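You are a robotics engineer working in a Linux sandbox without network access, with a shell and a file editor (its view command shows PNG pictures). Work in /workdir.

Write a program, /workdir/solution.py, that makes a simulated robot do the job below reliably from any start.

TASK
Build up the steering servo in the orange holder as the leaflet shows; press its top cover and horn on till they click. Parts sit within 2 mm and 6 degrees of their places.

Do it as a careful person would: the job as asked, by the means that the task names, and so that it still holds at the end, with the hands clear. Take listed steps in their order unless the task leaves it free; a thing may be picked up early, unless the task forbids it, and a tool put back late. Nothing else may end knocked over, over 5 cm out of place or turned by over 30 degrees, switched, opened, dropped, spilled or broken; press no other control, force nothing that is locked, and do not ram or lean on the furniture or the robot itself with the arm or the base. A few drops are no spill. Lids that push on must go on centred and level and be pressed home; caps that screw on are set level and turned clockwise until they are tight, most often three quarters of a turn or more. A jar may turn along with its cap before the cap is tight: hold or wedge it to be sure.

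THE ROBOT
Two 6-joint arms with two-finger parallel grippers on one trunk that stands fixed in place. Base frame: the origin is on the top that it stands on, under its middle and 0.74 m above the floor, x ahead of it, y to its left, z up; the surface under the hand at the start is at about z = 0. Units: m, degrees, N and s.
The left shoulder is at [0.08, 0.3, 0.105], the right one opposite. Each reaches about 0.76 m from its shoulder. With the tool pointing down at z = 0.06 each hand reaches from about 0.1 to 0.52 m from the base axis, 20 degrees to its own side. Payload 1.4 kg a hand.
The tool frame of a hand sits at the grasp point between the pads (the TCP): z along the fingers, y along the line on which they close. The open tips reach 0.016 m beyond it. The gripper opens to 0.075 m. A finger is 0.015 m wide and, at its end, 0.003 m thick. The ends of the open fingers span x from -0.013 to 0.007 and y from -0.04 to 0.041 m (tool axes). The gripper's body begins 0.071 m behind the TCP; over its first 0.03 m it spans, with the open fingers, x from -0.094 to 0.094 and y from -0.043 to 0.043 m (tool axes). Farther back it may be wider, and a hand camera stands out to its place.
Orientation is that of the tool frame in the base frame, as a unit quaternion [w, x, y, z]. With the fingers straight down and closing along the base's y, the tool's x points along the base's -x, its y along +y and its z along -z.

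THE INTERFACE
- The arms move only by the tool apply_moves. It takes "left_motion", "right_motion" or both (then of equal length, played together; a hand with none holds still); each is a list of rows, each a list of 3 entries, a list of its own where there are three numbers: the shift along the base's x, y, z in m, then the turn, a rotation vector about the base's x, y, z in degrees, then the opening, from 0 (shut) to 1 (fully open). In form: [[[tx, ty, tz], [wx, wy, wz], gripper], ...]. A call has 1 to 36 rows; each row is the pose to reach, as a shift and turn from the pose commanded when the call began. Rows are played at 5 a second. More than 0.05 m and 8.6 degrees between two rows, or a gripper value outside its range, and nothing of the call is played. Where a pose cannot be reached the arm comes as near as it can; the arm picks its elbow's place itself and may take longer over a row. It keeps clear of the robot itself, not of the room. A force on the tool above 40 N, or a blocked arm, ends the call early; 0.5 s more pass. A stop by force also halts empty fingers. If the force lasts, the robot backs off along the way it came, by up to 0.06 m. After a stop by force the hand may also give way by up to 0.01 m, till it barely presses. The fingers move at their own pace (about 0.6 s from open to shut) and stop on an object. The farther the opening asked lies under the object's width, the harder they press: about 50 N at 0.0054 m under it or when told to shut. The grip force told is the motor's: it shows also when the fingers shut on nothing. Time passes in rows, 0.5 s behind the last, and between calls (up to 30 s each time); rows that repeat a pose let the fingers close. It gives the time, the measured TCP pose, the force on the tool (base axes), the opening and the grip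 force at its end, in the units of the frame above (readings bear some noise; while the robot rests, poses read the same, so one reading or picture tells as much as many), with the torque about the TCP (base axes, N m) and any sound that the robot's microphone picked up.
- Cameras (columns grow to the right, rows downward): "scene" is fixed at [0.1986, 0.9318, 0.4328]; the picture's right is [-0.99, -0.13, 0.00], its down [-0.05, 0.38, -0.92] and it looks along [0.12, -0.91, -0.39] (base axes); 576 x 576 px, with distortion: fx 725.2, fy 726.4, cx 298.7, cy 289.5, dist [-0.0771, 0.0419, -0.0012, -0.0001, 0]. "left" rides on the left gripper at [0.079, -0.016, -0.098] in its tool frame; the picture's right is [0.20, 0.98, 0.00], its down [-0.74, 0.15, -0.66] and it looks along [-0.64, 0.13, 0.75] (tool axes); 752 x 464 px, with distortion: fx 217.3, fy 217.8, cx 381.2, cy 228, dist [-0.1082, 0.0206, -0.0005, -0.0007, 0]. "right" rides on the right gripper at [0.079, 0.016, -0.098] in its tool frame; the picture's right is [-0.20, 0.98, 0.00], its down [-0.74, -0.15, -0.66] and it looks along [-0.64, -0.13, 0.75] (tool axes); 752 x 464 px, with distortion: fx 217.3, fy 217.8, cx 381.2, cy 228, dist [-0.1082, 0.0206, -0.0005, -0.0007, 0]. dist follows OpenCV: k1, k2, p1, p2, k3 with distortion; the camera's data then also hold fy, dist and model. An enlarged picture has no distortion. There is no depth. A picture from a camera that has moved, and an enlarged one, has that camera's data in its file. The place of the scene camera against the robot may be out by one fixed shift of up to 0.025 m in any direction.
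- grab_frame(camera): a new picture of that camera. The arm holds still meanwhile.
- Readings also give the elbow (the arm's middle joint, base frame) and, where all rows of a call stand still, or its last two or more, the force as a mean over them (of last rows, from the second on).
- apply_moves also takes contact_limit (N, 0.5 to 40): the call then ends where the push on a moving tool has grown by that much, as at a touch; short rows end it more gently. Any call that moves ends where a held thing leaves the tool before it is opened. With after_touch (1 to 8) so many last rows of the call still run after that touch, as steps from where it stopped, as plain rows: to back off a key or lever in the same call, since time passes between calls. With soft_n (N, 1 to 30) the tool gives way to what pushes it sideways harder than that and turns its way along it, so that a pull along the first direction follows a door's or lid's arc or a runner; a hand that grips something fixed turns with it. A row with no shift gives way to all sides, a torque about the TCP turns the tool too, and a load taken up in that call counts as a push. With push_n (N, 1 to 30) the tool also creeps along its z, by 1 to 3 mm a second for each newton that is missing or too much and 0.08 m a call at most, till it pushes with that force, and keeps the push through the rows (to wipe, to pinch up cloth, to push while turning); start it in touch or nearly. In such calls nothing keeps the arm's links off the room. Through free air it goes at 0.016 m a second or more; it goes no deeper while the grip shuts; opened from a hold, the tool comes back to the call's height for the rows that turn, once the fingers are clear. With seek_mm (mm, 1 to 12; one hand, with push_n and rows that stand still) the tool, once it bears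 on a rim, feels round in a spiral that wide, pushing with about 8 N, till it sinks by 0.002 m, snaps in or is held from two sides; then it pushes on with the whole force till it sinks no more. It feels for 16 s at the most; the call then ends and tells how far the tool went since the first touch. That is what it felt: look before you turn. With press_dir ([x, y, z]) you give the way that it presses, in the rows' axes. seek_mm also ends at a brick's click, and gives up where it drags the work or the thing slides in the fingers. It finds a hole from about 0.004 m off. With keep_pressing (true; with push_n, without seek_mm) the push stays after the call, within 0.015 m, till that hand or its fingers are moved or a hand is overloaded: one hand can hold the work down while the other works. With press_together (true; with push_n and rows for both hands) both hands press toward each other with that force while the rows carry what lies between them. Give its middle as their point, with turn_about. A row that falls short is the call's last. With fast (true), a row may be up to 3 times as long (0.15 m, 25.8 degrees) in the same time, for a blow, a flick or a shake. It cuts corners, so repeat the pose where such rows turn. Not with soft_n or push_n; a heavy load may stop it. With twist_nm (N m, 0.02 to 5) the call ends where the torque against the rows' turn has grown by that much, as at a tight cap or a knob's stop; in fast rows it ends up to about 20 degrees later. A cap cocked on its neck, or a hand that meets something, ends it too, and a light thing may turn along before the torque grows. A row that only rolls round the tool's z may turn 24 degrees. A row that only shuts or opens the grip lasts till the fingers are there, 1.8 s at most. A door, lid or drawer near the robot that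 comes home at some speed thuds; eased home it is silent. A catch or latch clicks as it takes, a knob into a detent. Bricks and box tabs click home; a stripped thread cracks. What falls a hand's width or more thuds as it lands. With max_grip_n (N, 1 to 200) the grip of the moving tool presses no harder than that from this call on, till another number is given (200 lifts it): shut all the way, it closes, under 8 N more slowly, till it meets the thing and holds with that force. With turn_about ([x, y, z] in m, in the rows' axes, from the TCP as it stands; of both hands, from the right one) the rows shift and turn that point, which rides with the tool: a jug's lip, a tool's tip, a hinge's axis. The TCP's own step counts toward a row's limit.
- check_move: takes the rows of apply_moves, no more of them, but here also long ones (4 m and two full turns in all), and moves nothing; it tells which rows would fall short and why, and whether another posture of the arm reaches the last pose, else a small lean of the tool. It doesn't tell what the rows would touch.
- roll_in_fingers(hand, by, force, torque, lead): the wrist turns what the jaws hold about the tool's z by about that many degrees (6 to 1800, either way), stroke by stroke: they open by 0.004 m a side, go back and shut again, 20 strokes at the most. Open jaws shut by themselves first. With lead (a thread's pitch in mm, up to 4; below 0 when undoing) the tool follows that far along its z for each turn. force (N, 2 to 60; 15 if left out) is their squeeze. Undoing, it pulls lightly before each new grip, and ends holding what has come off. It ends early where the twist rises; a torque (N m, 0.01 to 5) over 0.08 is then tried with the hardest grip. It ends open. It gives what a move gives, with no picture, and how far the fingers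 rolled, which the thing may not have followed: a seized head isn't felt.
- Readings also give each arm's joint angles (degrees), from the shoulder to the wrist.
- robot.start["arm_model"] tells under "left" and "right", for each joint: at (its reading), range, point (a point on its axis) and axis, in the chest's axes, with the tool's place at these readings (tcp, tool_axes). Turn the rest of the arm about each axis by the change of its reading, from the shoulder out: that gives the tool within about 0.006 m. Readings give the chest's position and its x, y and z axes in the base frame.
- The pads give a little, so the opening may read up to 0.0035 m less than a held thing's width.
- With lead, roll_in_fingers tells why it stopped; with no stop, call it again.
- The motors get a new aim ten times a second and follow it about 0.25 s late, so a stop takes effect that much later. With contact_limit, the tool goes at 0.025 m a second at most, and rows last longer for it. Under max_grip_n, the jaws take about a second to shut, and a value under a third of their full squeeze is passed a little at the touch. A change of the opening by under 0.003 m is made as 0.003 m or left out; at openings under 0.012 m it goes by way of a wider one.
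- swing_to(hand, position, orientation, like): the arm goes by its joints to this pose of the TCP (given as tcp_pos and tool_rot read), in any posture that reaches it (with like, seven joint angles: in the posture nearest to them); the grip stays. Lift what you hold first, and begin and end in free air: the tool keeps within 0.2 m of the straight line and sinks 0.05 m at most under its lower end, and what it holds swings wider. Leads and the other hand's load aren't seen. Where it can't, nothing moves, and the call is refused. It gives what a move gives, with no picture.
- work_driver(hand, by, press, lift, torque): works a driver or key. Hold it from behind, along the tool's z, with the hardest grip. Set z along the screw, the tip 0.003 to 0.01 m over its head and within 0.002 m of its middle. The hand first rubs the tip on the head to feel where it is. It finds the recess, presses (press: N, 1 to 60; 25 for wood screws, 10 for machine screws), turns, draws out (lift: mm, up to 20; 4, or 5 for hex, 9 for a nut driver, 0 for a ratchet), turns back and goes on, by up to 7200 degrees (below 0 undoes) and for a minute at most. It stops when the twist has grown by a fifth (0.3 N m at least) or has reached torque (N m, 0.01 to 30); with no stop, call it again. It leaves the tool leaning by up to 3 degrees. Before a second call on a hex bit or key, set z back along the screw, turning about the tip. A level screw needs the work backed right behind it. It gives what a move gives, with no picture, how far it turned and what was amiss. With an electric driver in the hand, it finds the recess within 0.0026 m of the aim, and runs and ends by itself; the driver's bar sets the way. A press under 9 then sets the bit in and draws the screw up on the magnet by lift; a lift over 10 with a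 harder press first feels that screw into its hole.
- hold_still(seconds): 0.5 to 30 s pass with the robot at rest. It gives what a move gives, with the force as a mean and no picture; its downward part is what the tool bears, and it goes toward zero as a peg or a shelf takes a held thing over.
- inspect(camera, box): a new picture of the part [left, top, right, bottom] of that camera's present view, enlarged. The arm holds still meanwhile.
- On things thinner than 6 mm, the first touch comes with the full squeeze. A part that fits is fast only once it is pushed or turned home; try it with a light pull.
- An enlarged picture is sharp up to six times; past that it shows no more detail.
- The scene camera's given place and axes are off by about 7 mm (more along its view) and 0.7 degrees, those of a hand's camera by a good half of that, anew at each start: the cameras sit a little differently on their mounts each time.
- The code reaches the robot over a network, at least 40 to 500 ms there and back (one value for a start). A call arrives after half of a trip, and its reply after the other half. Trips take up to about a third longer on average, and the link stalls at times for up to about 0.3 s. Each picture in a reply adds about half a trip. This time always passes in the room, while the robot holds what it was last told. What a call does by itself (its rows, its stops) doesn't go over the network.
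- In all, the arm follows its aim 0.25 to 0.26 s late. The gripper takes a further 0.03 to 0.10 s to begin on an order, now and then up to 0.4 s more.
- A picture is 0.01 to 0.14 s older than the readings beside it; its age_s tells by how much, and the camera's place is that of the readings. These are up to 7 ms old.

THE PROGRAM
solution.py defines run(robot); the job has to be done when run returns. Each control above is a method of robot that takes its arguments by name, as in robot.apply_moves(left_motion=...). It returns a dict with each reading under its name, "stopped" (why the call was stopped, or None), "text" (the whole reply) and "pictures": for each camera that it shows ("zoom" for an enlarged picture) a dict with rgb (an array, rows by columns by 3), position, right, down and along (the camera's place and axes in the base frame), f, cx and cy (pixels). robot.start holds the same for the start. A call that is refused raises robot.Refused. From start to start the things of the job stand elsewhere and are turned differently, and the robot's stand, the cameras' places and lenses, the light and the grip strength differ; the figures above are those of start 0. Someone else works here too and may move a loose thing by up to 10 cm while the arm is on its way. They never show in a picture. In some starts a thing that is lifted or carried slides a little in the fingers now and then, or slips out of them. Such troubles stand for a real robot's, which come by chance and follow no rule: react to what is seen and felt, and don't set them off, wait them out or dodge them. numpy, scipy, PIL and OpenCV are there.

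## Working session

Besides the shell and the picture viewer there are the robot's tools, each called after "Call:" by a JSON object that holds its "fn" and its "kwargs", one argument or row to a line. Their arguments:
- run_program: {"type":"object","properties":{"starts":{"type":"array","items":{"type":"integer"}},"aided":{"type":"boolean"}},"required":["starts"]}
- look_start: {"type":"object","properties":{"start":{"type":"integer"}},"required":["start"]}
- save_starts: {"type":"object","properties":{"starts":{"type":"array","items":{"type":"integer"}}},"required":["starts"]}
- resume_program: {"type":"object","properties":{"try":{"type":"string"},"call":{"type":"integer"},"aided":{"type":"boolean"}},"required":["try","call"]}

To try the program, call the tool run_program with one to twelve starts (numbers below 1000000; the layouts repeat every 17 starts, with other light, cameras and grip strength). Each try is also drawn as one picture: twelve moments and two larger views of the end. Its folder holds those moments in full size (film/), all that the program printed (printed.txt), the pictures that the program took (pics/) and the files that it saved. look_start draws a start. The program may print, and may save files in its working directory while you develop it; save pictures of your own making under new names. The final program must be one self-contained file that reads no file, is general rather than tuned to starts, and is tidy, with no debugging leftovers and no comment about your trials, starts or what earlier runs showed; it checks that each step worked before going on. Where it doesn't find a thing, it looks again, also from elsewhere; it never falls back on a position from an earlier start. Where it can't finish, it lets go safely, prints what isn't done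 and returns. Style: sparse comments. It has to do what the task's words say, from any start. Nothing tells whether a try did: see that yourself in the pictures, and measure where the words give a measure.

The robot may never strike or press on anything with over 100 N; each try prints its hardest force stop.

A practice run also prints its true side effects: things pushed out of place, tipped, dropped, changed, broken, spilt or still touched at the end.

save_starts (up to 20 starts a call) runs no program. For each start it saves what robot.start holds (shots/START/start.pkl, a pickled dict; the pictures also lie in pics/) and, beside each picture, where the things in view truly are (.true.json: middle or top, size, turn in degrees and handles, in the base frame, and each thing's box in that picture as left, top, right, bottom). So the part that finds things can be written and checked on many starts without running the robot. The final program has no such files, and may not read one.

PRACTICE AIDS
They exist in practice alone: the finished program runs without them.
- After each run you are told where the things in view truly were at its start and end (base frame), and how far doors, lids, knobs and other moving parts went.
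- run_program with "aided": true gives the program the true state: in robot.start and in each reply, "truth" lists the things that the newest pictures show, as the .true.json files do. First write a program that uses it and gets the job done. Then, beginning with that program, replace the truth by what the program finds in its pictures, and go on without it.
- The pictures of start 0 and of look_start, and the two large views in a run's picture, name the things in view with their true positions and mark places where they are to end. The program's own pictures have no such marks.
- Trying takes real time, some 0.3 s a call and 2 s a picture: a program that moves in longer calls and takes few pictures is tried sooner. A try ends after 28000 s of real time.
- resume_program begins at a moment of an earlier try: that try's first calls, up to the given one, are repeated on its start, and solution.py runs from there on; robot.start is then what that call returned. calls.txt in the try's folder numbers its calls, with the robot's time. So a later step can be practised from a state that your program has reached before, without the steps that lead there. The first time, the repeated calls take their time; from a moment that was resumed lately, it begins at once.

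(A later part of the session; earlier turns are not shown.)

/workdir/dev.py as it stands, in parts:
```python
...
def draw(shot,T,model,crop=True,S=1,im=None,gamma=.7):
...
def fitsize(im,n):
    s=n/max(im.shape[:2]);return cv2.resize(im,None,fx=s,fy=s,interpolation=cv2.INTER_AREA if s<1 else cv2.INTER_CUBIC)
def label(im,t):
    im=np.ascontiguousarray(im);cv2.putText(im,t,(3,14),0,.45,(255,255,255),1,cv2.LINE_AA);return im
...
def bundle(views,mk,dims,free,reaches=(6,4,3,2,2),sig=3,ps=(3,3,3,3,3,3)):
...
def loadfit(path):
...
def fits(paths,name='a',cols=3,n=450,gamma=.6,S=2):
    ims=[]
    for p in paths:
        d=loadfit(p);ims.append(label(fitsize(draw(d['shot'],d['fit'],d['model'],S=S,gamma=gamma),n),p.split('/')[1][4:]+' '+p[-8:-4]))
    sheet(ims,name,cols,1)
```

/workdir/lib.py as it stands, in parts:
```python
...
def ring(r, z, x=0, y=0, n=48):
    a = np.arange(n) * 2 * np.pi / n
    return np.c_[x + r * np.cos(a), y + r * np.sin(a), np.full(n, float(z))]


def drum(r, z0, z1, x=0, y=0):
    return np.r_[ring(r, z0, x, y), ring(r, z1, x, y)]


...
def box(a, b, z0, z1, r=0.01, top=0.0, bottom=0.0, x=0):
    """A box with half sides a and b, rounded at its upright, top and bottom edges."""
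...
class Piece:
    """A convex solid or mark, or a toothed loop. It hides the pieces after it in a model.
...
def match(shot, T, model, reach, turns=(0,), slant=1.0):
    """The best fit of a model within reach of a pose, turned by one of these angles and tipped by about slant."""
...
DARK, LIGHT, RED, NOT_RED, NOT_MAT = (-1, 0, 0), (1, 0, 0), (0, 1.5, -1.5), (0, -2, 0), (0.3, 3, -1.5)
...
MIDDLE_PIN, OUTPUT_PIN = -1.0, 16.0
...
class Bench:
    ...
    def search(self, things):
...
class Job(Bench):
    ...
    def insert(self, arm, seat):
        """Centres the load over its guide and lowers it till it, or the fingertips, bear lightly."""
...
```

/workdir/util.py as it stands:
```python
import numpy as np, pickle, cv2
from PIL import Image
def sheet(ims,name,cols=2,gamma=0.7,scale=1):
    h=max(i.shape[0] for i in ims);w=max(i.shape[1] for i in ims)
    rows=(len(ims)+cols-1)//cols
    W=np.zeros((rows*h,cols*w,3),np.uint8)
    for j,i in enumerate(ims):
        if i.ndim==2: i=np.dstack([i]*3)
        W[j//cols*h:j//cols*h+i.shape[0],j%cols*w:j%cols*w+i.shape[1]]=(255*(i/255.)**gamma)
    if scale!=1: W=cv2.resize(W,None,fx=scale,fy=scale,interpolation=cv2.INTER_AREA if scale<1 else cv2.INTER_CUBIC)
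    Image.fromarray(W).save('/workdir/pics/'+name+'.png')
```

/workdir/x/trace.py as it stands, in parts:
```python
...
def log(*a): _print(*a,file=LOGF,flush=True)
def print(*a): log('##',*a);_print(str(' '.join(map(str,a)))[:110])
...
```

View /workdir/pics/a.png

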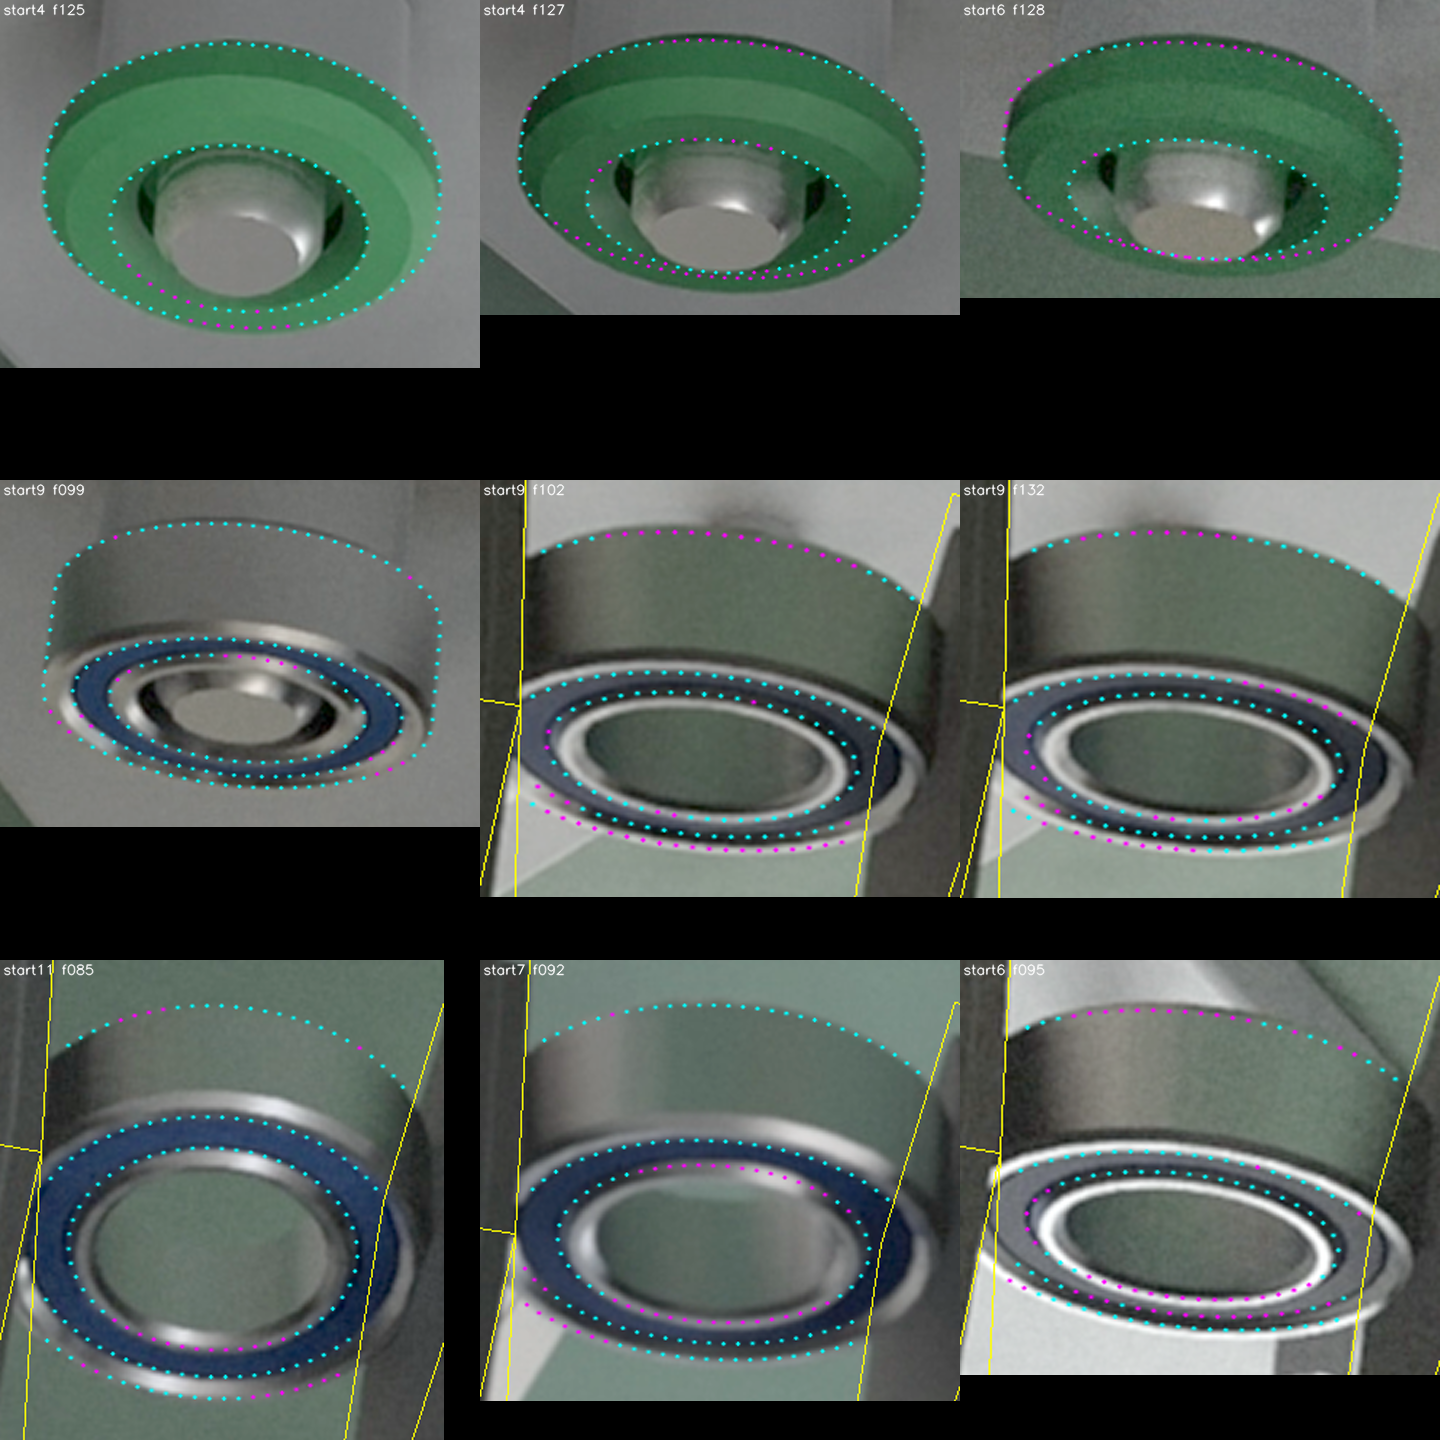

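```bash
cd /workdir; sq(){ sed -E 's/ +/ /g' | cut -c1-${1:-130}; }; sed -n '/plan dust/,/set dust/p' runs/018_start8/log.txt | grep -v holder | sq | sed -E 's/\[[^]]*\] gap.*//' ; sed -n '/plan top/,/set top/p' runs/018_start10/log.txt | grep -v holder | sq| sed -E 's/\[[^]]*\] gap.*//'
```

```text
== plan dust seal (321.4,279.5,20.0 yaw -114.8 tilt 0.0) 17.9 left [-4.48 0. ] call 289
 l peg block ok (320.4,337.0,1.8 yaw -114.8 tilt 0.5) f126 q=1.00 n=181 [slab:1.00]
 l dust seal ok (321.4,277.8,18.7 yaw -114.5 tilt 0.1) f127 q=0.98 n=119 [lip:0.90 rim:1.00]
 l dust seal ok (321.3,277.6,19.4 yaw -113.8 tilt 0.3) f128 q=0.96 n=126 [lip:0.79 rim:1.00]
 l dust seal ok (321.4,277.8,19.7 yaw -113.5 tilt 0.3) f129 q=0.97 n=129 [lip:0.83 rim:1.00]
 took 
 load [ 1.72 0.06 12.14] change [-0.08 0.05 0.13 0.39 0.69 -0.09] f130 q=0.97 n=98 
 load [ 1.52 -0.05 12.46] change [ 0.04 0.22 -0.32 0.49 -1.18 0.19] f132 q=0.89 n=86 
 at [ 0.98 -0.44 22.65 0.25 -0.31 -0.05] lag 0.7 
 at [-0.52 -1.05 16.23 0.15 -0.07 -0.1 ] lag 1.6 
 at [-0.64 -0.71 15.53 0.04 0.08 -0.16] lag 0.2 
 at [-0.58 -0.7 15.66 0.03 0.09 -0.19] lag 0.6 
 at [ 0.32 0.57 15.69 0.11 0.02 -0.2 ] lag 0.7 
 at [ 1.54 1.38 12.14 0.24 -0.37 -0.29] lag 4.4 
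 at [ 1.52 0.8 12.16 0.26 -1.06 -0.24] lag 8.6 
 at [ 1.19 0.4 11.96 0.29 -0.78 0.26] lag 8.3 
 at [ 1.32 0.49 12.01 -0.1 0.06 0.18] lag 8.5 
 at [ 1.21 0.48 12.03 -0.09 0.03 0.16] lag 8.5 
 at [ 0.87 0.35 12. -0.08 0.02 0.13] lag 8.5 
 at [ 0.08 0. 12.06 0.09 -0.27 0.18] lag 8.8 
 at [-0.03 0.01 12.13 0.05 -0.39 0.08] lag 8.6 
 at [-0.15 -0.13 12.18 0.08 -0.39 0.14] lag 8.6 
 at [ 0.01 -0.19 12.13 0.08 -0.4 0.22] lag 8.4 
## the dust seal does not go down
 load [ 1.82 -0.06 11.98] change [ 0.11 -0.27 0.49 -0.48 -0.02 0.11] f148 q=0.93 n=90 
 load [ 1.68 0.04 12.2 ] change [-0.14 0.1 -0.22 -0.33 1.03 0.57] f150 q=0.95 n=95 
 at [-0.18 1.27 23.07 -0.03 0.03 -0.04] lag 1.3 
 at [-0.05 0.2 16.52 0.01 -0.14 -0.12] lag 1.4 
 at [-0.61 -0.04 11.61 0.11 0.05 -0.18] lag 2.8 
 at [ 0.1 -0.27 5.24 0.07 -0.06 -0.18] lag 2.2 
 at [ 0.01 -0.26 5.08 0.06 -0.08 -0.17] lag 6.7 
 l dust seal ok (292.1,131.8,76.6 yaw 147.9 tilt 0.2) f157 q=0.77 n=96 [lip:0.71 rim:0.78]
 set dust seal [-0.82 0.49 -0.28]
== plan top cover (286.3,-79.2,0.0 yaw -13.8 tilt 0.0) -91.5 right [-13.77 10. ] call 238
 calibrate right True
 r top cover ok (311.6,-58.7,-0.4 yaw -14.6 tilt 2.3) f104 q=0.94 n=164 [body:0.91 bore:0.79 ring:1.00]
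== plan top cover (310.6,-69.5,0.0 yaw -14.6 tilt 0.0) -91.1 right [-14.6 10. ] call 245
 r top cover ok (309.9,-68.6,-0.3 yaw -14.8 tilt 0.5) f105 q=0.97 n=183 [body:0.97 bore:0.80 ring:0.99]
 r top cover ok (307.1,-69.0,1.0 yaw -14.5 tilt 0.4) f106 q=0.91 n=255 [body:0.98 bore:0.95 ring:0.81]
 r top cover ok (307.1,-69.4,0.1 yaw -14.4 tilt 0.3) f107 q=0.74 n=204 [body:0.85 bore:0.95 ring:0.56]
 r top cover ok (307.4,-69.5,-0.1 yaw -14.3 tilt 0.3) f108 q=0.74 n=203 [body:0.85 bore:0.95 ring:0.55]
 took 
 load [ 4.54 0.1 27.28] change [-0.26 0.1 0.07 -0.21 -0.3 0.05] f109 q=0.80 n=173 
== plan top cover (250.0,0.0,0.0 yaw 90.0 tilt 0.0) 20.2 left [270. 30.] call 257
 set down
== plan top cover (250.0,0.0,0.0 yaw 90.0 tilt 0.0) 20.2 left [270. 30.] call 268
 l top cover ok (258.1,-4.1,1.2 yaw 92.6 tilt 1.3) f110 q=0.99 n=203 [body:1.00 bore:0.82 ring:1.00]
 l top cover ok (258.1,-2.2,1.2 yaw 92.5 tilt 0.4) f111 q=0.87 n=269 [body:0.92 bore:1.00 ring:0.80]
 l top cover ok (258.3,-1.3,0.1 yaw 92.6 tilt 0.4) f112 q=0.72 n=225 [body:0.85 bore:1.00 ring:0.54]
 l top cover ok (258.2,-1.5,0.0 yaw 92.7 tilt 0.3) f113 q=0.73 n=226 [body:0.90 bore:1.00 ring:0.52]
 took 
 load [ 7.96 0.12 25.27] change [-0.15 -0.12 -0.03 0.06 0.15 0.26] f114 q=0.74 n=183 
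 load [ 7.86 0.08 25.24] change [-0.07 0.04 0.08 0.08 0.19 -0.01] f116 q=0.70 n=169 
 at [-0.37 -0.67 49.64 0.18 0.2 -0.14] lag -0.9 
 at [-0.78 0.66 44.8 0.41 0.26 -0.03] lag 0.8 
 at [-0.15 -1.36 42.51 0.07 0.17 -0.03] lag -1.7 
 at [-0.25 -0.01 42.44 -0.01 0.05 0.05] lag -1.4 
 at [ 0.48 0.03 34.65 0.08 0.15 -0. ] lag 0.4 
 at [-0.02 1.13 29.42 0.24 0.14 0.09] lag 1.6 
 at [ 0.36 0.01 22.51 0.21 0.16 -0. ] lag -0.0 
 at [ 0.27 0.38 15.87 0.22 0.19 -0.01] lag 0.4 
 at [ 0.57 -0.64 8.64 0.11 0.21 0.01] lag -0.0 
 at [ 0.07 -0.05 6.44 0.24 0.29 -0.11] lag 4.6 
 at [-0.02 -0.06 6.27 0.28 0.39 -0.14] lag 8.1 
 at [ 0.03 -0.05 6.38 0.29 0.38 -0.15] lag 8.6 
 at [ 0. -0.04 6.29 0.2 0.42 -0.18] lag 8.4 
 at [ 0.06 -0.14 6.36 0.25 0.38 -0.36] lag 8.5 
 at [ 0.07 -0.14 6.32 0.15 0.41 -0.36] lag 8.5 
 at [ 0.09 -0.11 6.35 0.26 0.36 -0.45] lag 8.5 
 at [ 0.12 -0.1 6.4 0.28 0.37 -0.47] lag 8.5 
 at [ 0.14 -0.05 6.44 0.3 0.38 -0.48] lag 8.5 
## the top cover does not go down
 load [10.21 0.06 29.33] change [ 0.06 0.02 -4.71 -0.08 -0.1 -0.06] f135 q=0.77 n=200 
 load [10.19 0.07 29.4 ] change [-0.05 -0. -0.06 0.06 -0.03 0.04] f137 q=0.74 n=189 
 at [ 0.5 0.61 51.33 0.39 -0.32 -0.1 ] lag 0.7 
 at [-0.6 -1.05 44.96 -0.1 0.17 -0.02] lag 0.9 
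 at [-0.61 -0.92 44.27 -0.24 0.12 -0.11] lag 0.2 
 at [-0.34 -0.24 44.03 -0.25 0.14 0.2 ] lag 0.2 
 at [-0.37 0.72 37.51 -0.12 0.24 0.16] lag 1.4 
 at [-0.37 0.31 30.72 -0.18 0.13 0.21] lag 0.3 
 at [-0.42 0.12 23.96 -0.13 0.15 0.31] lag 0.3 
 at [-0.34 0.03 18.27 -0.08 0.25 0.34] lag 1.2 
 at [-0.57 0.81 12.9 -0.01 0.22 0.35] lag 1.6 
 at [-0.27 -0.53 5.96 -0.07 0.12 0.36] lag 0.1 
 at [-0.09 -0.2 1.66 -0.02 0.22 0.32] lag 2.6 
 at [-0.08 -0.16 1.63 0.24 0.31 0.25] lag 5.9 
 >> call 357 ['heard: snap'] [0.3843, 0.1699, 0.0716] 0.0315
 pressed [-3.5 -0.6 14.4] lag 25.0
 l top cover ok (393.0,162.8,44.9 yaw -137.5 tilt 0.4) f151 q=0.74 n=221 [body:0.80 bore:0.69 ring:0.69]
 set top cover [-0.25 0. -0.56]
```

```bash
cd /workdir; sq(){ sed -E 's/ +/ /g' | cut -c1-${1:-130}; }; sed -n '/plan case/,/set case/p' runs/018_start3/log.txt | grep -v "l holder" | sq | sed -E 's/\[[^]]*\] gap.*//' | head -24; grep -A12 'plan top' runs/018_start3/log.txt | grep -E "plan|took|>> call 294" | sq 300; grep -B1 -A3 "did not get" runs/018_start3/log.txt | sq; grep -E "plan case|took|>> call (29|44)" runs/018_start12/log.txt | head -4 | sq 300; sed -n '/plan case/,/set case/p' runs/018_start1/log.txt | grep -v "l holder" | sq | sed -E 's/\[[^]]*\] gap.*//' | head -16
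```

```text
== plan case (298.1,-21.1,0.0 yaw 34.0 tilt 0.0) -90.4 right [33.96 10. ] call 24
 calibrate right True
 r case ok (298.6,-33.8,-1.6 yaw 31.5 tilt 4.6) f008 q=0.82 n=147 [body:0.83 foot:0.78 motor:1.00 pins:0.08]
 r case NO (312.1,-12.0,-0.4 yaw 31.5 tilt 1.7) f009 q=0.53 n=129 [body:0.54 foot:0.42 motor:0.77 pins:0.02]
 ! take the case is not where it was f009 q=0.53 n=129 [body:0.54 foot:0.42 motor:0.77 pins:0.02]
## the case is not where it was
 l case ok (303.6,-18.7,-1.8 yaw 34.7 tilt 1.1) f010 q=0.95 n=226 [body:1.00 foot:1.00 motor:0.91 pins:0.19]
== plan case (304.0,-20.3,-0.0 yaw 34.8 tilt 0.0) -91.5 right [34.77 20. ] call 37
 r case ok (308.1,-6.3,2.0 yaw 31.9 tilt 3.8) f011 q=0.97 n=165 [body:1.00 foot:0.88 motor:1.00 pins:0.79]
 r case ok (310.9,-18.0,-1.4 yaw 32.3 tilt 1.3) f012 q=0.72 n=171 [body:0.72 foot:0.72 motor:0.82 pins:0.35]
 r case ok (311.5,-18.6,-0.2 yaw 31.8 tilt 0.8) f013 q=0.64 n=147 [body:0.62 foot:0.70 motor:0.78 pins:0.29]
 r case ok (311.0,-18.0,0.3 yaw 32.0 tilt 0.4) f014 q=0.71 n=168 [body:0.73 foot:0.68 motor:0.81 pins:0.31]
 took 
 load [11.08 -1.06 36.16] change [ 0.24 -1.06 0.02 0. 0.36 -0.23] f015 q=0.69 n=138 
== plan case (190.0,30.0,0.0 yaw 120.0 tilt 0.0) 16.9 left [300. 10.] call 50
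 set down
== plan case (190.0,30.0,0.0 yaw 120.0 tilt 0.0) 16.9 left [300. 10.] call 61
 l case ok (182.7,24.4,1.7 yaw 122.2 tilt 0.9) f016 q=0.98 n=175 [body:0.99 foot:1.00 motor:1.00 pins:0.72]
 l case ok (182.4,24.6,1.2 yaw 122.3 tilt 0.3) f017 q=0.78 n=217 [body:0.71 foot:1.00 motor:1.00 pins:0.70]
 l case ok (182.6,24.7,-0.1 yaw 122.1 tilt 0.4) f018 q=0.76 n=208 [body:0.70 foot:1.00 motor:0.82 pins:0.70]
 l case ok (184.1,24.9,-1.2 yaw 122.4 tilt 0.6) f019 q=0.76 n=204 [body:0.83 foot:0.74 motor:0.19 pins:0.68]
 l case ok (183.7,24.8,-0.3 yaw 122.5 tilt 0.3) f020 q=0.79 n=211 [body:0.86 foot:0.76 motor:0.19 pins:0.70]
 took 
 load [ 6.76 -0.39 37.47] change [ 0.58 0.39 1.56 0.76 0.12 -0.72] f021 q=0.85 n=175 [body:0.80 foot:1.00 motor:1.00 pins:0.58] ga
== plan top cover (176.8,179.6,0.0 yaw 106.5 tilt 0.0) 16.9 left [286.55 10. ] call 286
 >> call 294 ["left hand out of reach, approached as far as the arm can: row 1 (row 1: the arm would meet the robot's body; short by 0.005 m and 0.0 degrees)"] [0.1791, 0.1744, 0.0318] 0.048
 load [ 5.61 -0.12 30.2 ] change [ 0.14 0.12 0.26 -0.03 -0.14 -0.13] f127 q=0.94 n=223 [body:0.93 bore:0.50 ring:0.99] gap 31.4
## the left arm did not get through
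 load [ 5.63 -0.2 30.02] change [0.05 0.07 0.17 0.04 0.17 0.09] f128 q=0.94 n=228 [body:0.87 bore:0.82 ring:1.00] gap 31.4
 l holder ok (316.7,98.7,-1.5 yaw -134.6 tilt 0.4) f129 q=0.98 n=299 [frame:1.00 plate:0.99 rim:0.88 screws:0.94]
 load [ 5.52 -0.15 30.08] change [-0.12 -0.04 -0.04 -0.09 0.1 -0.06] f130 q=0.89 n=215 [body:0.75 bore:0.75 ring:1.00] gap 31.4
== plan case (154.4,177.4,0.0 yaw 110.5 tilt 0.0) 21.8 left [290.51 10. ] call 24
 >> call 29 ["left hand out of reach, approached as far as the arm can: row 2 (row 2: the arm would meet the robot's body; short by 0.006 m and 0.0 degrees)"] [0.1645, 0.1509, 0.0586] 0.0481
 >> call 44 ['left hand out of reach, approached as far as the arm can: row 9 (row 9: joint 4 at its end (1 is at the shoulder); short by 0.015 m and 0.0 degrees)'] [0.1645, 0.1524, 0.2195] 0.0313
 took [ 9.58 0. 51.41] gap 31.3 call 44
== plan case (352.3,300.9,0.0 yaw 68.4 tilt 0.0) 21.0 left [68.43 0. ] call 26
 l case ok (346.1,306.2,-2.6 yaw 68.8 tilt 2.6) f008 q=0.83 n=149 [body:0.81 foot:0.81 motor:1.00 pins:0.29]
 l case ok (345.8,305.6,-0.8 yaw 68.7 tilt 1.5) f009 q=0.74 n=199 [body:0.76 foot:0.77 motor:0.79 pins:0.29]
 l case ok (344.4,304.9,0.7 yaw 68.4 tilt 0.6) f010 q=0.75 n=192 [body:0.77 foot:0.77 motor:0.81 pins:0.21]
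 l case ok (344.5,304.1,0.3 yaw 68.3 tilt 0.5) f011 q=0.73 n=187 [body:0.74 foot:0.74 motor:0.81 pins:0.21]
 took 
 load [ 3.06 1.14 38.25] change [-0.1 1.13 1. 0.83 -0.18 0.96] f012 q=0.65 n=127 
 >> call 39 ['stopped in row 19 (left hand): the held thing left the tool; the commanded pose is now the measured one'] [0.3262, 0
## the case slipped out of the fingers
 l case ok (316.6,216.1,3.7 yaw -45.7 tilt 1.6) f013 q=0.93 n=217 [body:0.89 foot:1.00 motor:1.00 pins:0.87]
== plan case (312.7,215.9,0.0 yaw -45.7 tilt 0.0) 20.7 left [-45.66 0. ] call 42
 l case ok (312.7,216.5,0.3 yaw -46.0 tilt 1.1) f014 q=0.92 n=173 [body:0.93 foot:0.91 motor:1.00 pins:0.43]
 l case ok (311.3,216.9,0.4 yaw -45.9 tilt 0.8) f015 q=0.86 n=237 [body:0.87 foot:0.77 motor:1.00 pins:0.35]
 l case ok (311.4,217.8,0.3 yaw -46.1 tilt 0.3) f016 q=0.85 n=224 [body:0.90 foot:0.77 motor:0.84 pins:0.47]
 l case ok (311.3,218.6,0.2 yaw -45.9 tilt 0.1) f017 q=0.85 n=226 [body:0.89 foot:0.77 motor:0.89 pins:0.44]
 took 
```

```bash
cd /workdir; python3 - <<'E'
from dev import *
fits([f'runs/018_start{s}/f{n:03d}.pkl' for s,n in ((3,9),(3,13),(1,11),(3,19),(10,113),(4,109))],n=500)
E
```

```text
(no output)
```

View /workdir/pics/a.png

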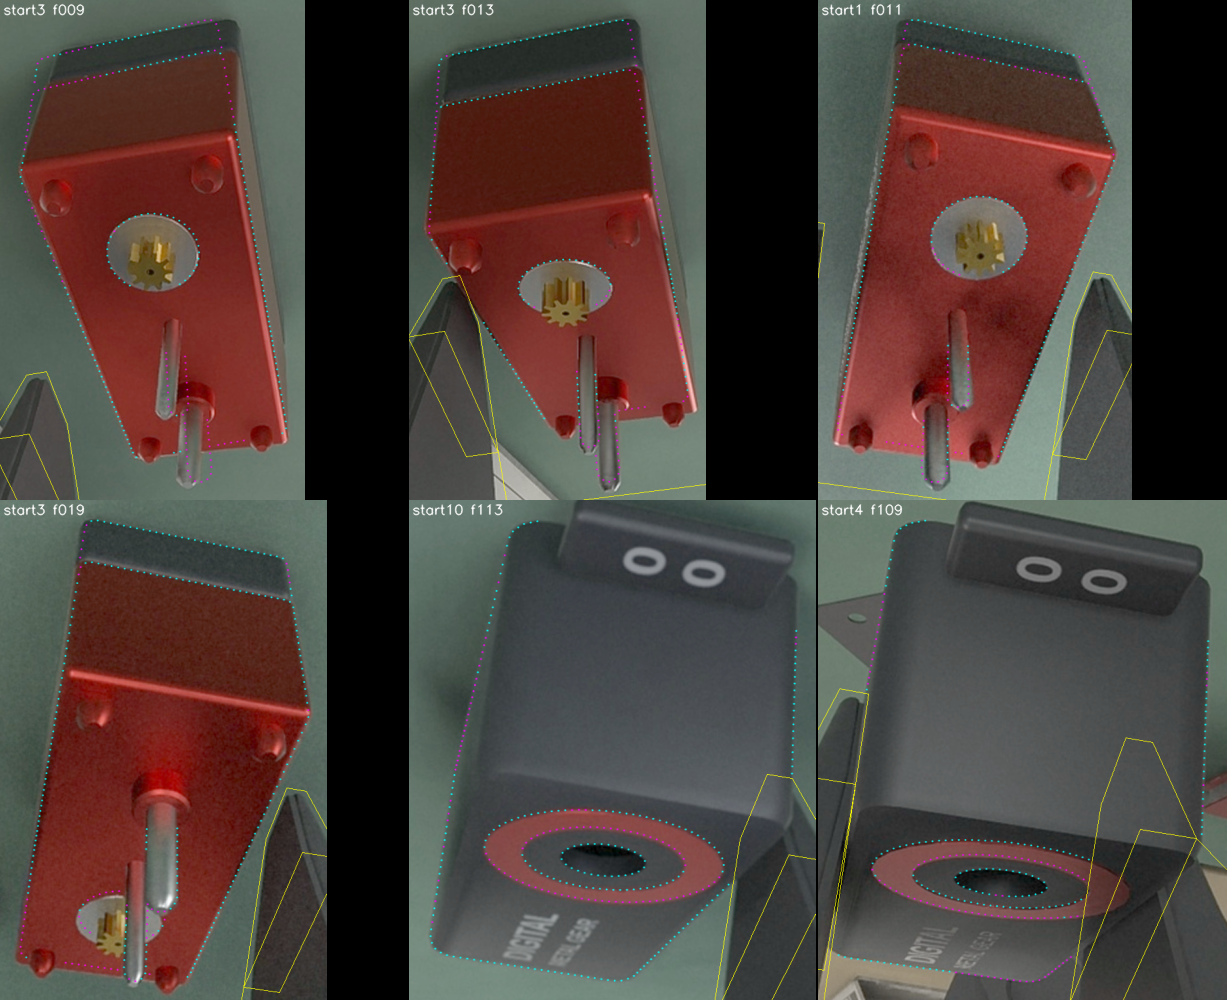

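```bash
cd /workdir; for s in 1 2 3 4 5 6 7 8 9 10 11 12; do echo -n "$s: "; grep "    set [a-z ]*\[" runs/018_start$s/log.txt | sed -E 's/ +set ([a-z]{3})[a-z ]*\[/\1 /; s/\]//' | awk '{printf "%s %.1f %.1f %.1f | ",$1,$2,$3,$4}'; echo; done; sed -n 60,100p dev.py; cat build.py
```

```text
1: cas -0.0 -0.0 0.3 | whi -0.4 0.2 0.6 | bra -0.5 0.7 0.8 | bla -0.1 0.1 1.2 | out 0.5 -0.1 0.2 | bal 0.4 0.0 -0.7 | top -0.4 0.1 1.1 | dus -0.2 0.4 0.4 | hor -0.3 0.1 0.1 | 
2: cas 0.1 0.1 0.4 | whi 0.4 -0.3 -0.7 | bra 0.3 -0.2 0.3 | bla 0.2 -0.1 0.5 | out 0.7 -0.1 0.8 | bal 0.3 -0.2 -0.7 | top 0.1 -0.1 0.2 | dus 0.2 -0.5 -0.7 | hor 0.6 0.1 0.6 | 
3: cas 0.2 -0.1 0.4 | whi -0.3 0.2 0.0 | bra -0.2 0.1 0.4 | bla -0.2 0.1 0.0 | out 0.1 -0.3 0.7 | bal 0.2 0.0 -0.5 | top -0.5 0.3 0.6 | dus -0.2 0.4 0.2 | hor 0.6 0.0 0.5 | 
4: cas 0.3 -0.3 0.3 | whi -0.3 0.3 0.2 | bra -0.3 0.3 0.5 | bla 0.0 -0.1 0.7 | out -0.1 0.1 1.0 | bal -0.2 0.2 -0.0 | top -0.7 0.5 1.0 | 
5: cas -0.2 -0.1 1.0 | whi 0.1 -0.1 0.5 | bra -0.2 0.2 1.2 | bla -0.1 0.1 1.4 | out -0.4 0.5 1.5 | bal 0.1 -0.1 0.4 | top 0.1 -0.1 1.5 | dus 0.5 -0.6 1.1 | hor 0.1 0.2 -1.0 | 
6: cas 0.4 -0.3 0.2 | whi -0.3 0.2 0.4 | bra -0.5 0.3 0.8 | bla -0.5 0.2 0.5 | out -0.3 0.2 1.1 | bal -0.6 0.5 0.3 | top -0.3 0.3 0.9 | 
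7: cas -0.3 0.2 -1.3 | whi 0.2 -0.4 0.1 | bra 0.4 -0.6 0.2 | bla -0.0 0.0 0.3 | out 0.2 -0.3 0.8 | bal 0.2 -0.3 -0.2 | top -0.7 0.3 -0.1 | dus 0.6 0.3 0.5 | hor 0.2 -0.2 0.1 | 
8: cas 0.3 -0.0 0.5 | whi -0.8 0.0 1.0 | bra -0.7 0.1 0.1 | bla -0.2 0.0 -0.6 | out 0.1 0.1 0.4 | bal 0.7 0.5 -0.9 | top -0.9 -0.1 -1.2 | dus -0.8 0.5 -0.3 | hor 0.3 0.0 -0.2 | 
9: cas -0.2 0.2 0.7 | whi 0.1 -0.3 -0.1 | bra -0.4 0.2 0.3 | bla -0.2 0.1 0.3 | out 0.1 -0.2 -0.0 | 
10: cas 0.1 -0.0 0.4 | whi -0.1 -0.0 -0.3 | bra -0.1 -0.1 0.2 | bla 0.0 -0.1 0.3 | out 0.1 -0.3 0.3 | bal -0.1 0.0 -0.8 | top -0.2 0.0 -0.6 | dus -0.3 0.4 -0.7 | hor -0.3 0.4 -0.5 | 
11: cas -0.3 0.4 0.1 | whi 0.3 -0.6 -0.2 | bra 0.0 -0.2 0.4 | bla 0.1 -0.2 0.8 | out -0.1 0.1 1.3 | bal -0.1 -0.0 0.2 | top 0.6 -0.5 0.3 | dus -0.1 0.4 1.0 | hor 0.0 -0.1 0.6 | 
12: cas -0.3 0.2 0.1 | whi 0.1 -0.2 0.7 | bra 0.1 0.1 0.2 | bla -0.1 0.1 1.2 | out -0.1 0.1 1.5 | bal -0.2 0.2 -0.8 | top 0.4 -0.2 0.2 | dus 0.7 0.1 0.4 | hor 0.2 0.0 -0.1 | 
    M=[]
    for m in d['model']:
        p=Piece.__new__(Piece);p.__dict__.update(m);M.append(p)
    d['model']=M
    return d
def fits(paths,name='a',cols=3,n=450,gamma=.6,S=2):
    ims=[]
    for p in paths:
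        d=loadfit(p);ims.append(label(fitsize(draw(d['shot'],d['fit'],d['model'],S=S,gamma=gamma),n),p.split('/')[1][4:]+' '+p[-8:-4]))
    sheet(ims,name,cols,1)
import sys,glob
parts=sorted(glob.glob('/workdir/src/*.py'))
src=''.join(open(p).read() for p in parts)
open('/workdir/lib.py','w').write(src)
if len(sys.argv)>1:
    for a in sys.argv[1:]:
        if a!='final': src+='\n\n'+(open(a).read() if a.endswith('.py') else a)+'\n'
    open('/workdir/solution.py','w').write(src.rstrip('\n')+'\n')
```

```bash
cd /workdir; cat >> dev.py <<'E'
import re
def index(runs):
    """(path, part, kind, q) of every logged fit"""
    out=[]
    for d in sorted(sum((glob.glob(f'runs/{r}_start*') for r in runs),[])):
        part=None;L=open(d+'/log.txt').read().split('\n')
        for i,l in enumerate(L):
            if l.startswith('== plan'): part=l[8:].split(' (')[0]
            m=re.search(r' f(\d+) q=([\d.]+)',l)
            if not m or l.startswith('  !'): continue
            if l.startswith('    load'): name,kind=part,'held'
            else:
                name=re.match(r'  [lr] (.*?) (ok|NO)',l).group(1);kind='seated' if L[i+1].startswith('    set '+name) else 'free'
            out.append((f'{d}/f{int(m.group(1)):03d}.pkl',name,kind,float(m.group(2))))
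    return out
E
cat > b10.py <<'E'
from dev import *
I=index(['018'])
def views(name,kinds,step=1,qmin=.4):
    P=[p for p,n,k,q in I if n==name and k in kinds and q>qmin][::step]
    D=[loadfit(p) for p in P];return P,[(d['shot'],d['fit']) for d in D]
if __name__=='__main__':
    P,V=views('dust seal',('free','held'))
    def seal(d): return [Piece(ring(d['lip'], 4), LIGHT, 'lip', either=True, hides=False, weight=0.4), Piece(np.r_[drum(8, d['z0'], d['z1']),ring(d['rt'],4),ring(d['rb'],d['zb'])], NOT_RED, 'rim')]
    d,Ts=bundle(V,seal,dict(lip=5.19,z0=1.,z1=3.,rt=7,rb=7,zb=0),['lip','z0','z1','rt','rb'],reaches=(5,4,3,2,2,2))
    sheet([label(fitsize(draw(V[i][0],Ts[i],seal(d),S=2,gamma=.6),450),P[i][9:]) for i in np.linspace(0,len(V)-1,9).astype(int)],'a',3,1)
E
python3 b10.py
```

```text
lip=5.24(0.01) z0=1.33(0.01) z1=2.88(0.01) rt=6.89(0.01) rb=6.59(0.01)
lip:0.83/0.28 rim:0.99/0.13
```

View /workdir/pics/a.png

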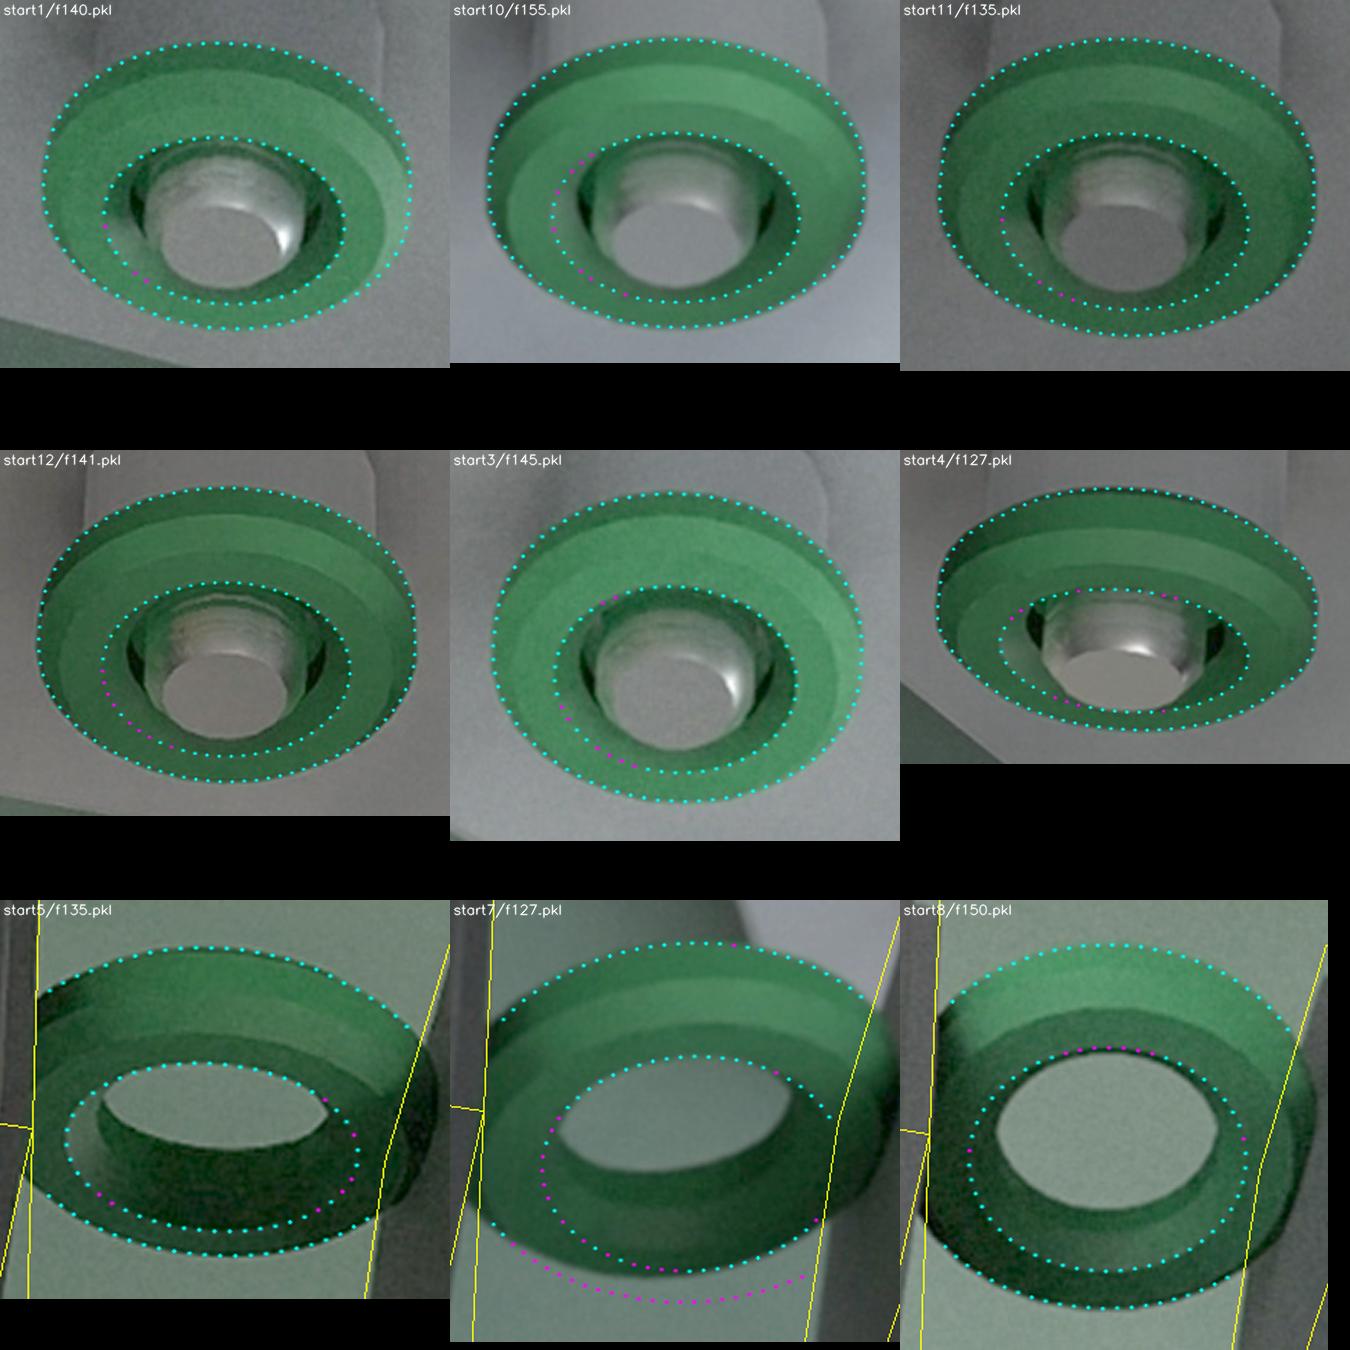

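```bash
cd /workdir; cat > b11.py <<'E'
from b10 import *
P,V=views('ball bearing',('free','held','seated'))
keep=[i for i,p in enumerate(P) if not ('start9' in p and int(p[-7:-4])>133)];P=[P[i] for i in keep];V=[V[i] for i in keep]
def mk(d): return [Piece(ring(d['ri'], d['zi']), (0, 2, 2), 'inner', hides=False), Piece(ring(d['ro'], d['zo']), (0, -2, -2), 'outer', hides=False),
               Piece(np.r_[drum(8, d['z0'], d['z1']),ring(d['rt'],5),ring(d['rt'],0)], LIGHT, 'race', either=True, weight=0.5)]
d,Ts=bundle(V,mk,dict(ri=5.27,zi=5,ro=6.79,zo=5,z0=.6,z1=4.4,rt=7.4),['ri','zi','ro','zo','z0','z1','rt'],reaches=(5,4,3,2,2,2))
sel=[i for i,p in enumerate(P) if p[9:] in('start9/f099.pkl','start9/f102.pkl','start11/f085.pkl','start7/f092.pkl','start6/f095.pkl','start8/f091.pkl')]
sheet([label(fitsize(draw(V[i][0],Ts[i],mk(d),S=4,gamma=.6),640),P[i][9:]) for i in sel[:4]],'a',2,1)
E
python3 b11.py
```

```text
ri=5.30(0.00) zi=5.22(0.01) ro=6.76(0.01) zo=5.18(0.01) z0=0.88(0.01) z1=4.53(0.01) rt=7.19(0.01)
inner:0.78/0.51 outer:0.92/0.30 race:0.61/0.69
```

View /workdir/pics/a.png

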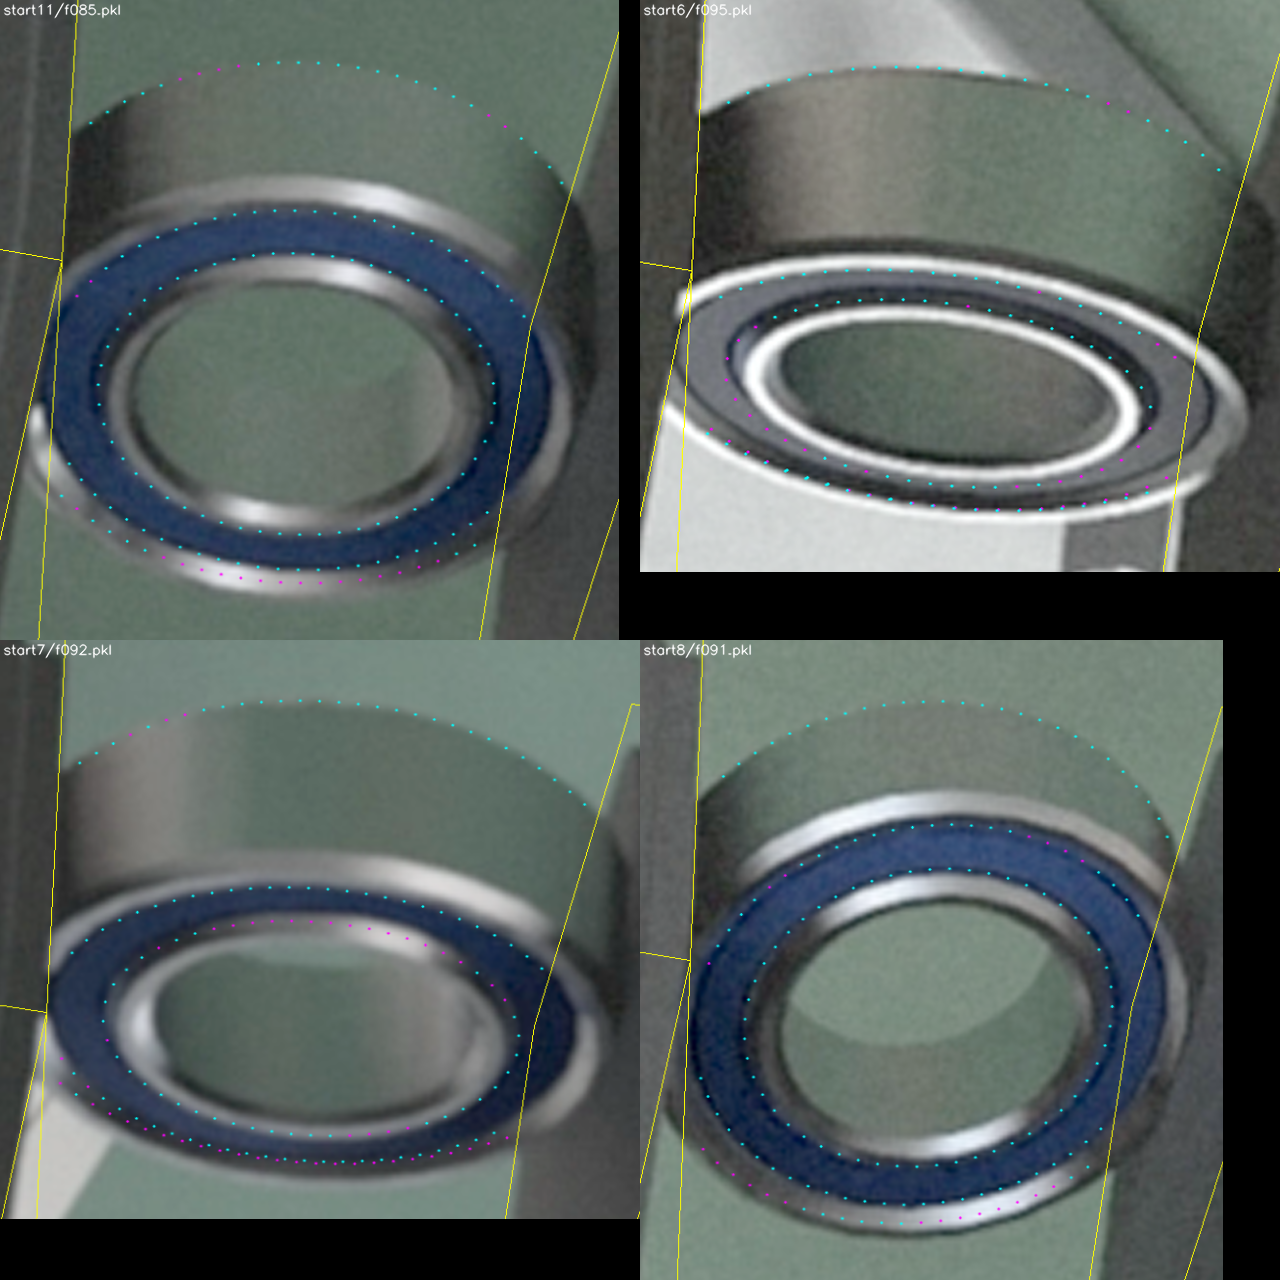

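```bash
cd /workdir; cat > b12.py <<'E'
from b10 import *
P,V=views('top cover',('free','held','seated'),2,.55)
def mk(d):
    rings = [Piece(ring(d['rb'], d['zb'], OUTPUT_PIN), LIGHT, 'bore', either=True, hides=False, weight=0.5),
             Piece(ring(d['ri'], d['zi'], OUTPUT_PIN), NOT_RED, 'inner', hides=False),Piece(ring(d['ro'], d['zo'], OUTPUT_PIN), (0, 2, 0), 'outer', hides=False)]
    tabs = [Piece(box(5, 13, 2, 9, x=x)) for x in (-37.5, 37.5)]
    return [*rings, *tabs, Piece(box(d['a'], d['b'], 0, d['h'], d['r'], d['t'],d['bt']), (-0.3, 4, -3), 'body')]
d,Ts=bundle(V,mk,dict(rb=4.63,zb=29,ri=8.95,zi=29,ro=13.07,zo=29,a=33,b=15.92,h=29,r=4,t=2.33,bt=.3),'rb zb ri zi ro zo b h r t bt'.split(),reaches=(5,4,3,2,2,2))
P,V=views('horn',('free','held','seated'),2,.55)
def mk(d): return [Piece(ring(d['rb'], d['zb']), DARK, 'bore', hides=False),
            *[Piece(ring(d['rh'], 11, x, y, 16), DARK, 'holes', hides=False) for x, y, _ in ring(d['R'], 0, n=8)],
            Piece(np.r_[drum(14, d['z0'], d['z1']),ring(d['rt'],11)], (0, -1, -1.5), 'disc')]
d,Ts=bundle(V,mk,dict(rb=3.75,zb=11,rh=1.22,R=10.58,z0=6.15,z1=10.7,rt=13.7),'rb zb rh R z0 z1 rt'.split(),reaches=(5,4,3,2,2,2))
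E
python3 b12.py; python3 - <<'E'
import sys;sys.path.insert(0,'/workdir')
from dev import *
I=index(['018'])
import collections
Q=collections.defaultdict(list)
for p,n,k,q in I: Q[n,k].append(q)
for k,v in sorted(Q.items()): print(k,len(v),np.percentile(v,[0,5,25,50]))
E
```

```text
rb=4.65(0.01) zb=28.78(0.04) ri=8.91(0.01) zi=28.69(0.04) ro=13.01(0.01) zo=28.89(0.04) b=15.72(0.01) h=28.09(0.07) r=3.92(0.04) t=1.50(0.08) bt=-0.03(0.01)
body:0.78/0.49 bore:0.85/0.30 inner:0.82/0.41 outer:0.97/0.24
rb=3.76(0.00) zb=11.00(0.01) rh=1.25(0.00) R=10.62(0.00) z0=6.20(0.01) z1=11.06(0.01) rt=13.70(3.00)
bore:0.84/0.48 disc:0.91/0.25 holes:0.92/0.39
('ball bearing', 'free') 43 [0.65 0.7  0.77 0.79]
('ball bearing', 'held') 40 [0.56 0.63 0.67 0.73]
('ball bearing', 'seated') 11 [0.58 0.61 0.67 0.72]
('black gear', 'free') 38 [0.76 0.81 0.83 0.86]
('black gear', 'held') 24 [0.7  0.77 0.82 0.88]
('black gear', 'seated') 12 [0.75 0.75 0.76 0.8 ]
('brass gear', 'free') 41 [0.76 0.81 0.86 0.88]
('brass gear', 'held') 24 [0.73 0.77 0.83 0.88]
('brass gear', 'seated') 12 [0.76 0.77 0.81 0.84]
('case', 'free') 84 [0.02 0.63 0.8  0.86]
('case', 'held') 27 [0.65 0.7  0.79 0.81]
('case', 'seated') 12 [0.84 0.85 0.87 0.93]
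('dust seal', 'free') 38 [0.44 0.57 0.75 0.94]
('dust seal', 'held') 20 [0.6  0.82 0.87 0.91]
('dust seal', 'seated') 9 [0.72 0.72 0.73 0.75]
('holder', 'free') 1122 [0.69 0.86 0.93 0.95]
('horn', 'free') 57 [0.76 0.82 0.91 0.94]
('horn', 'held') 18 [0.74 0.77 0.84 0.88]
('horn', 'seated') 9 [0.83 0.83 0.87 0.9 ]
('output gear', 'free') 41 [0.76 0.8  0.85 0.88]
('output gear', 'held') 24 [0.66 0.69 0.82 0.9 ]
('output gear', 'seated') 12 [0.88 0.88 0.89 0.92]
('peg block', 'free') 83 [0.92 0.98 0.99 1.  ]
('top cover', 'free') 65 [0.31 0.73 0.88 0.91]
('top cover', 'held') 26 [0.6  0.71 0.8  0.89]
('top cover', 'seated') 11 [0.58 0.64 0.7  0.72]
('white gear', 'free') 40 [0.86 0.9  0.93 0.96]
('white gear', 'held') 24 [0.61 0.68 0.81 0.83]
('white gear', 'seated') 12 [0.79 0.81 0.85 0.86]
```

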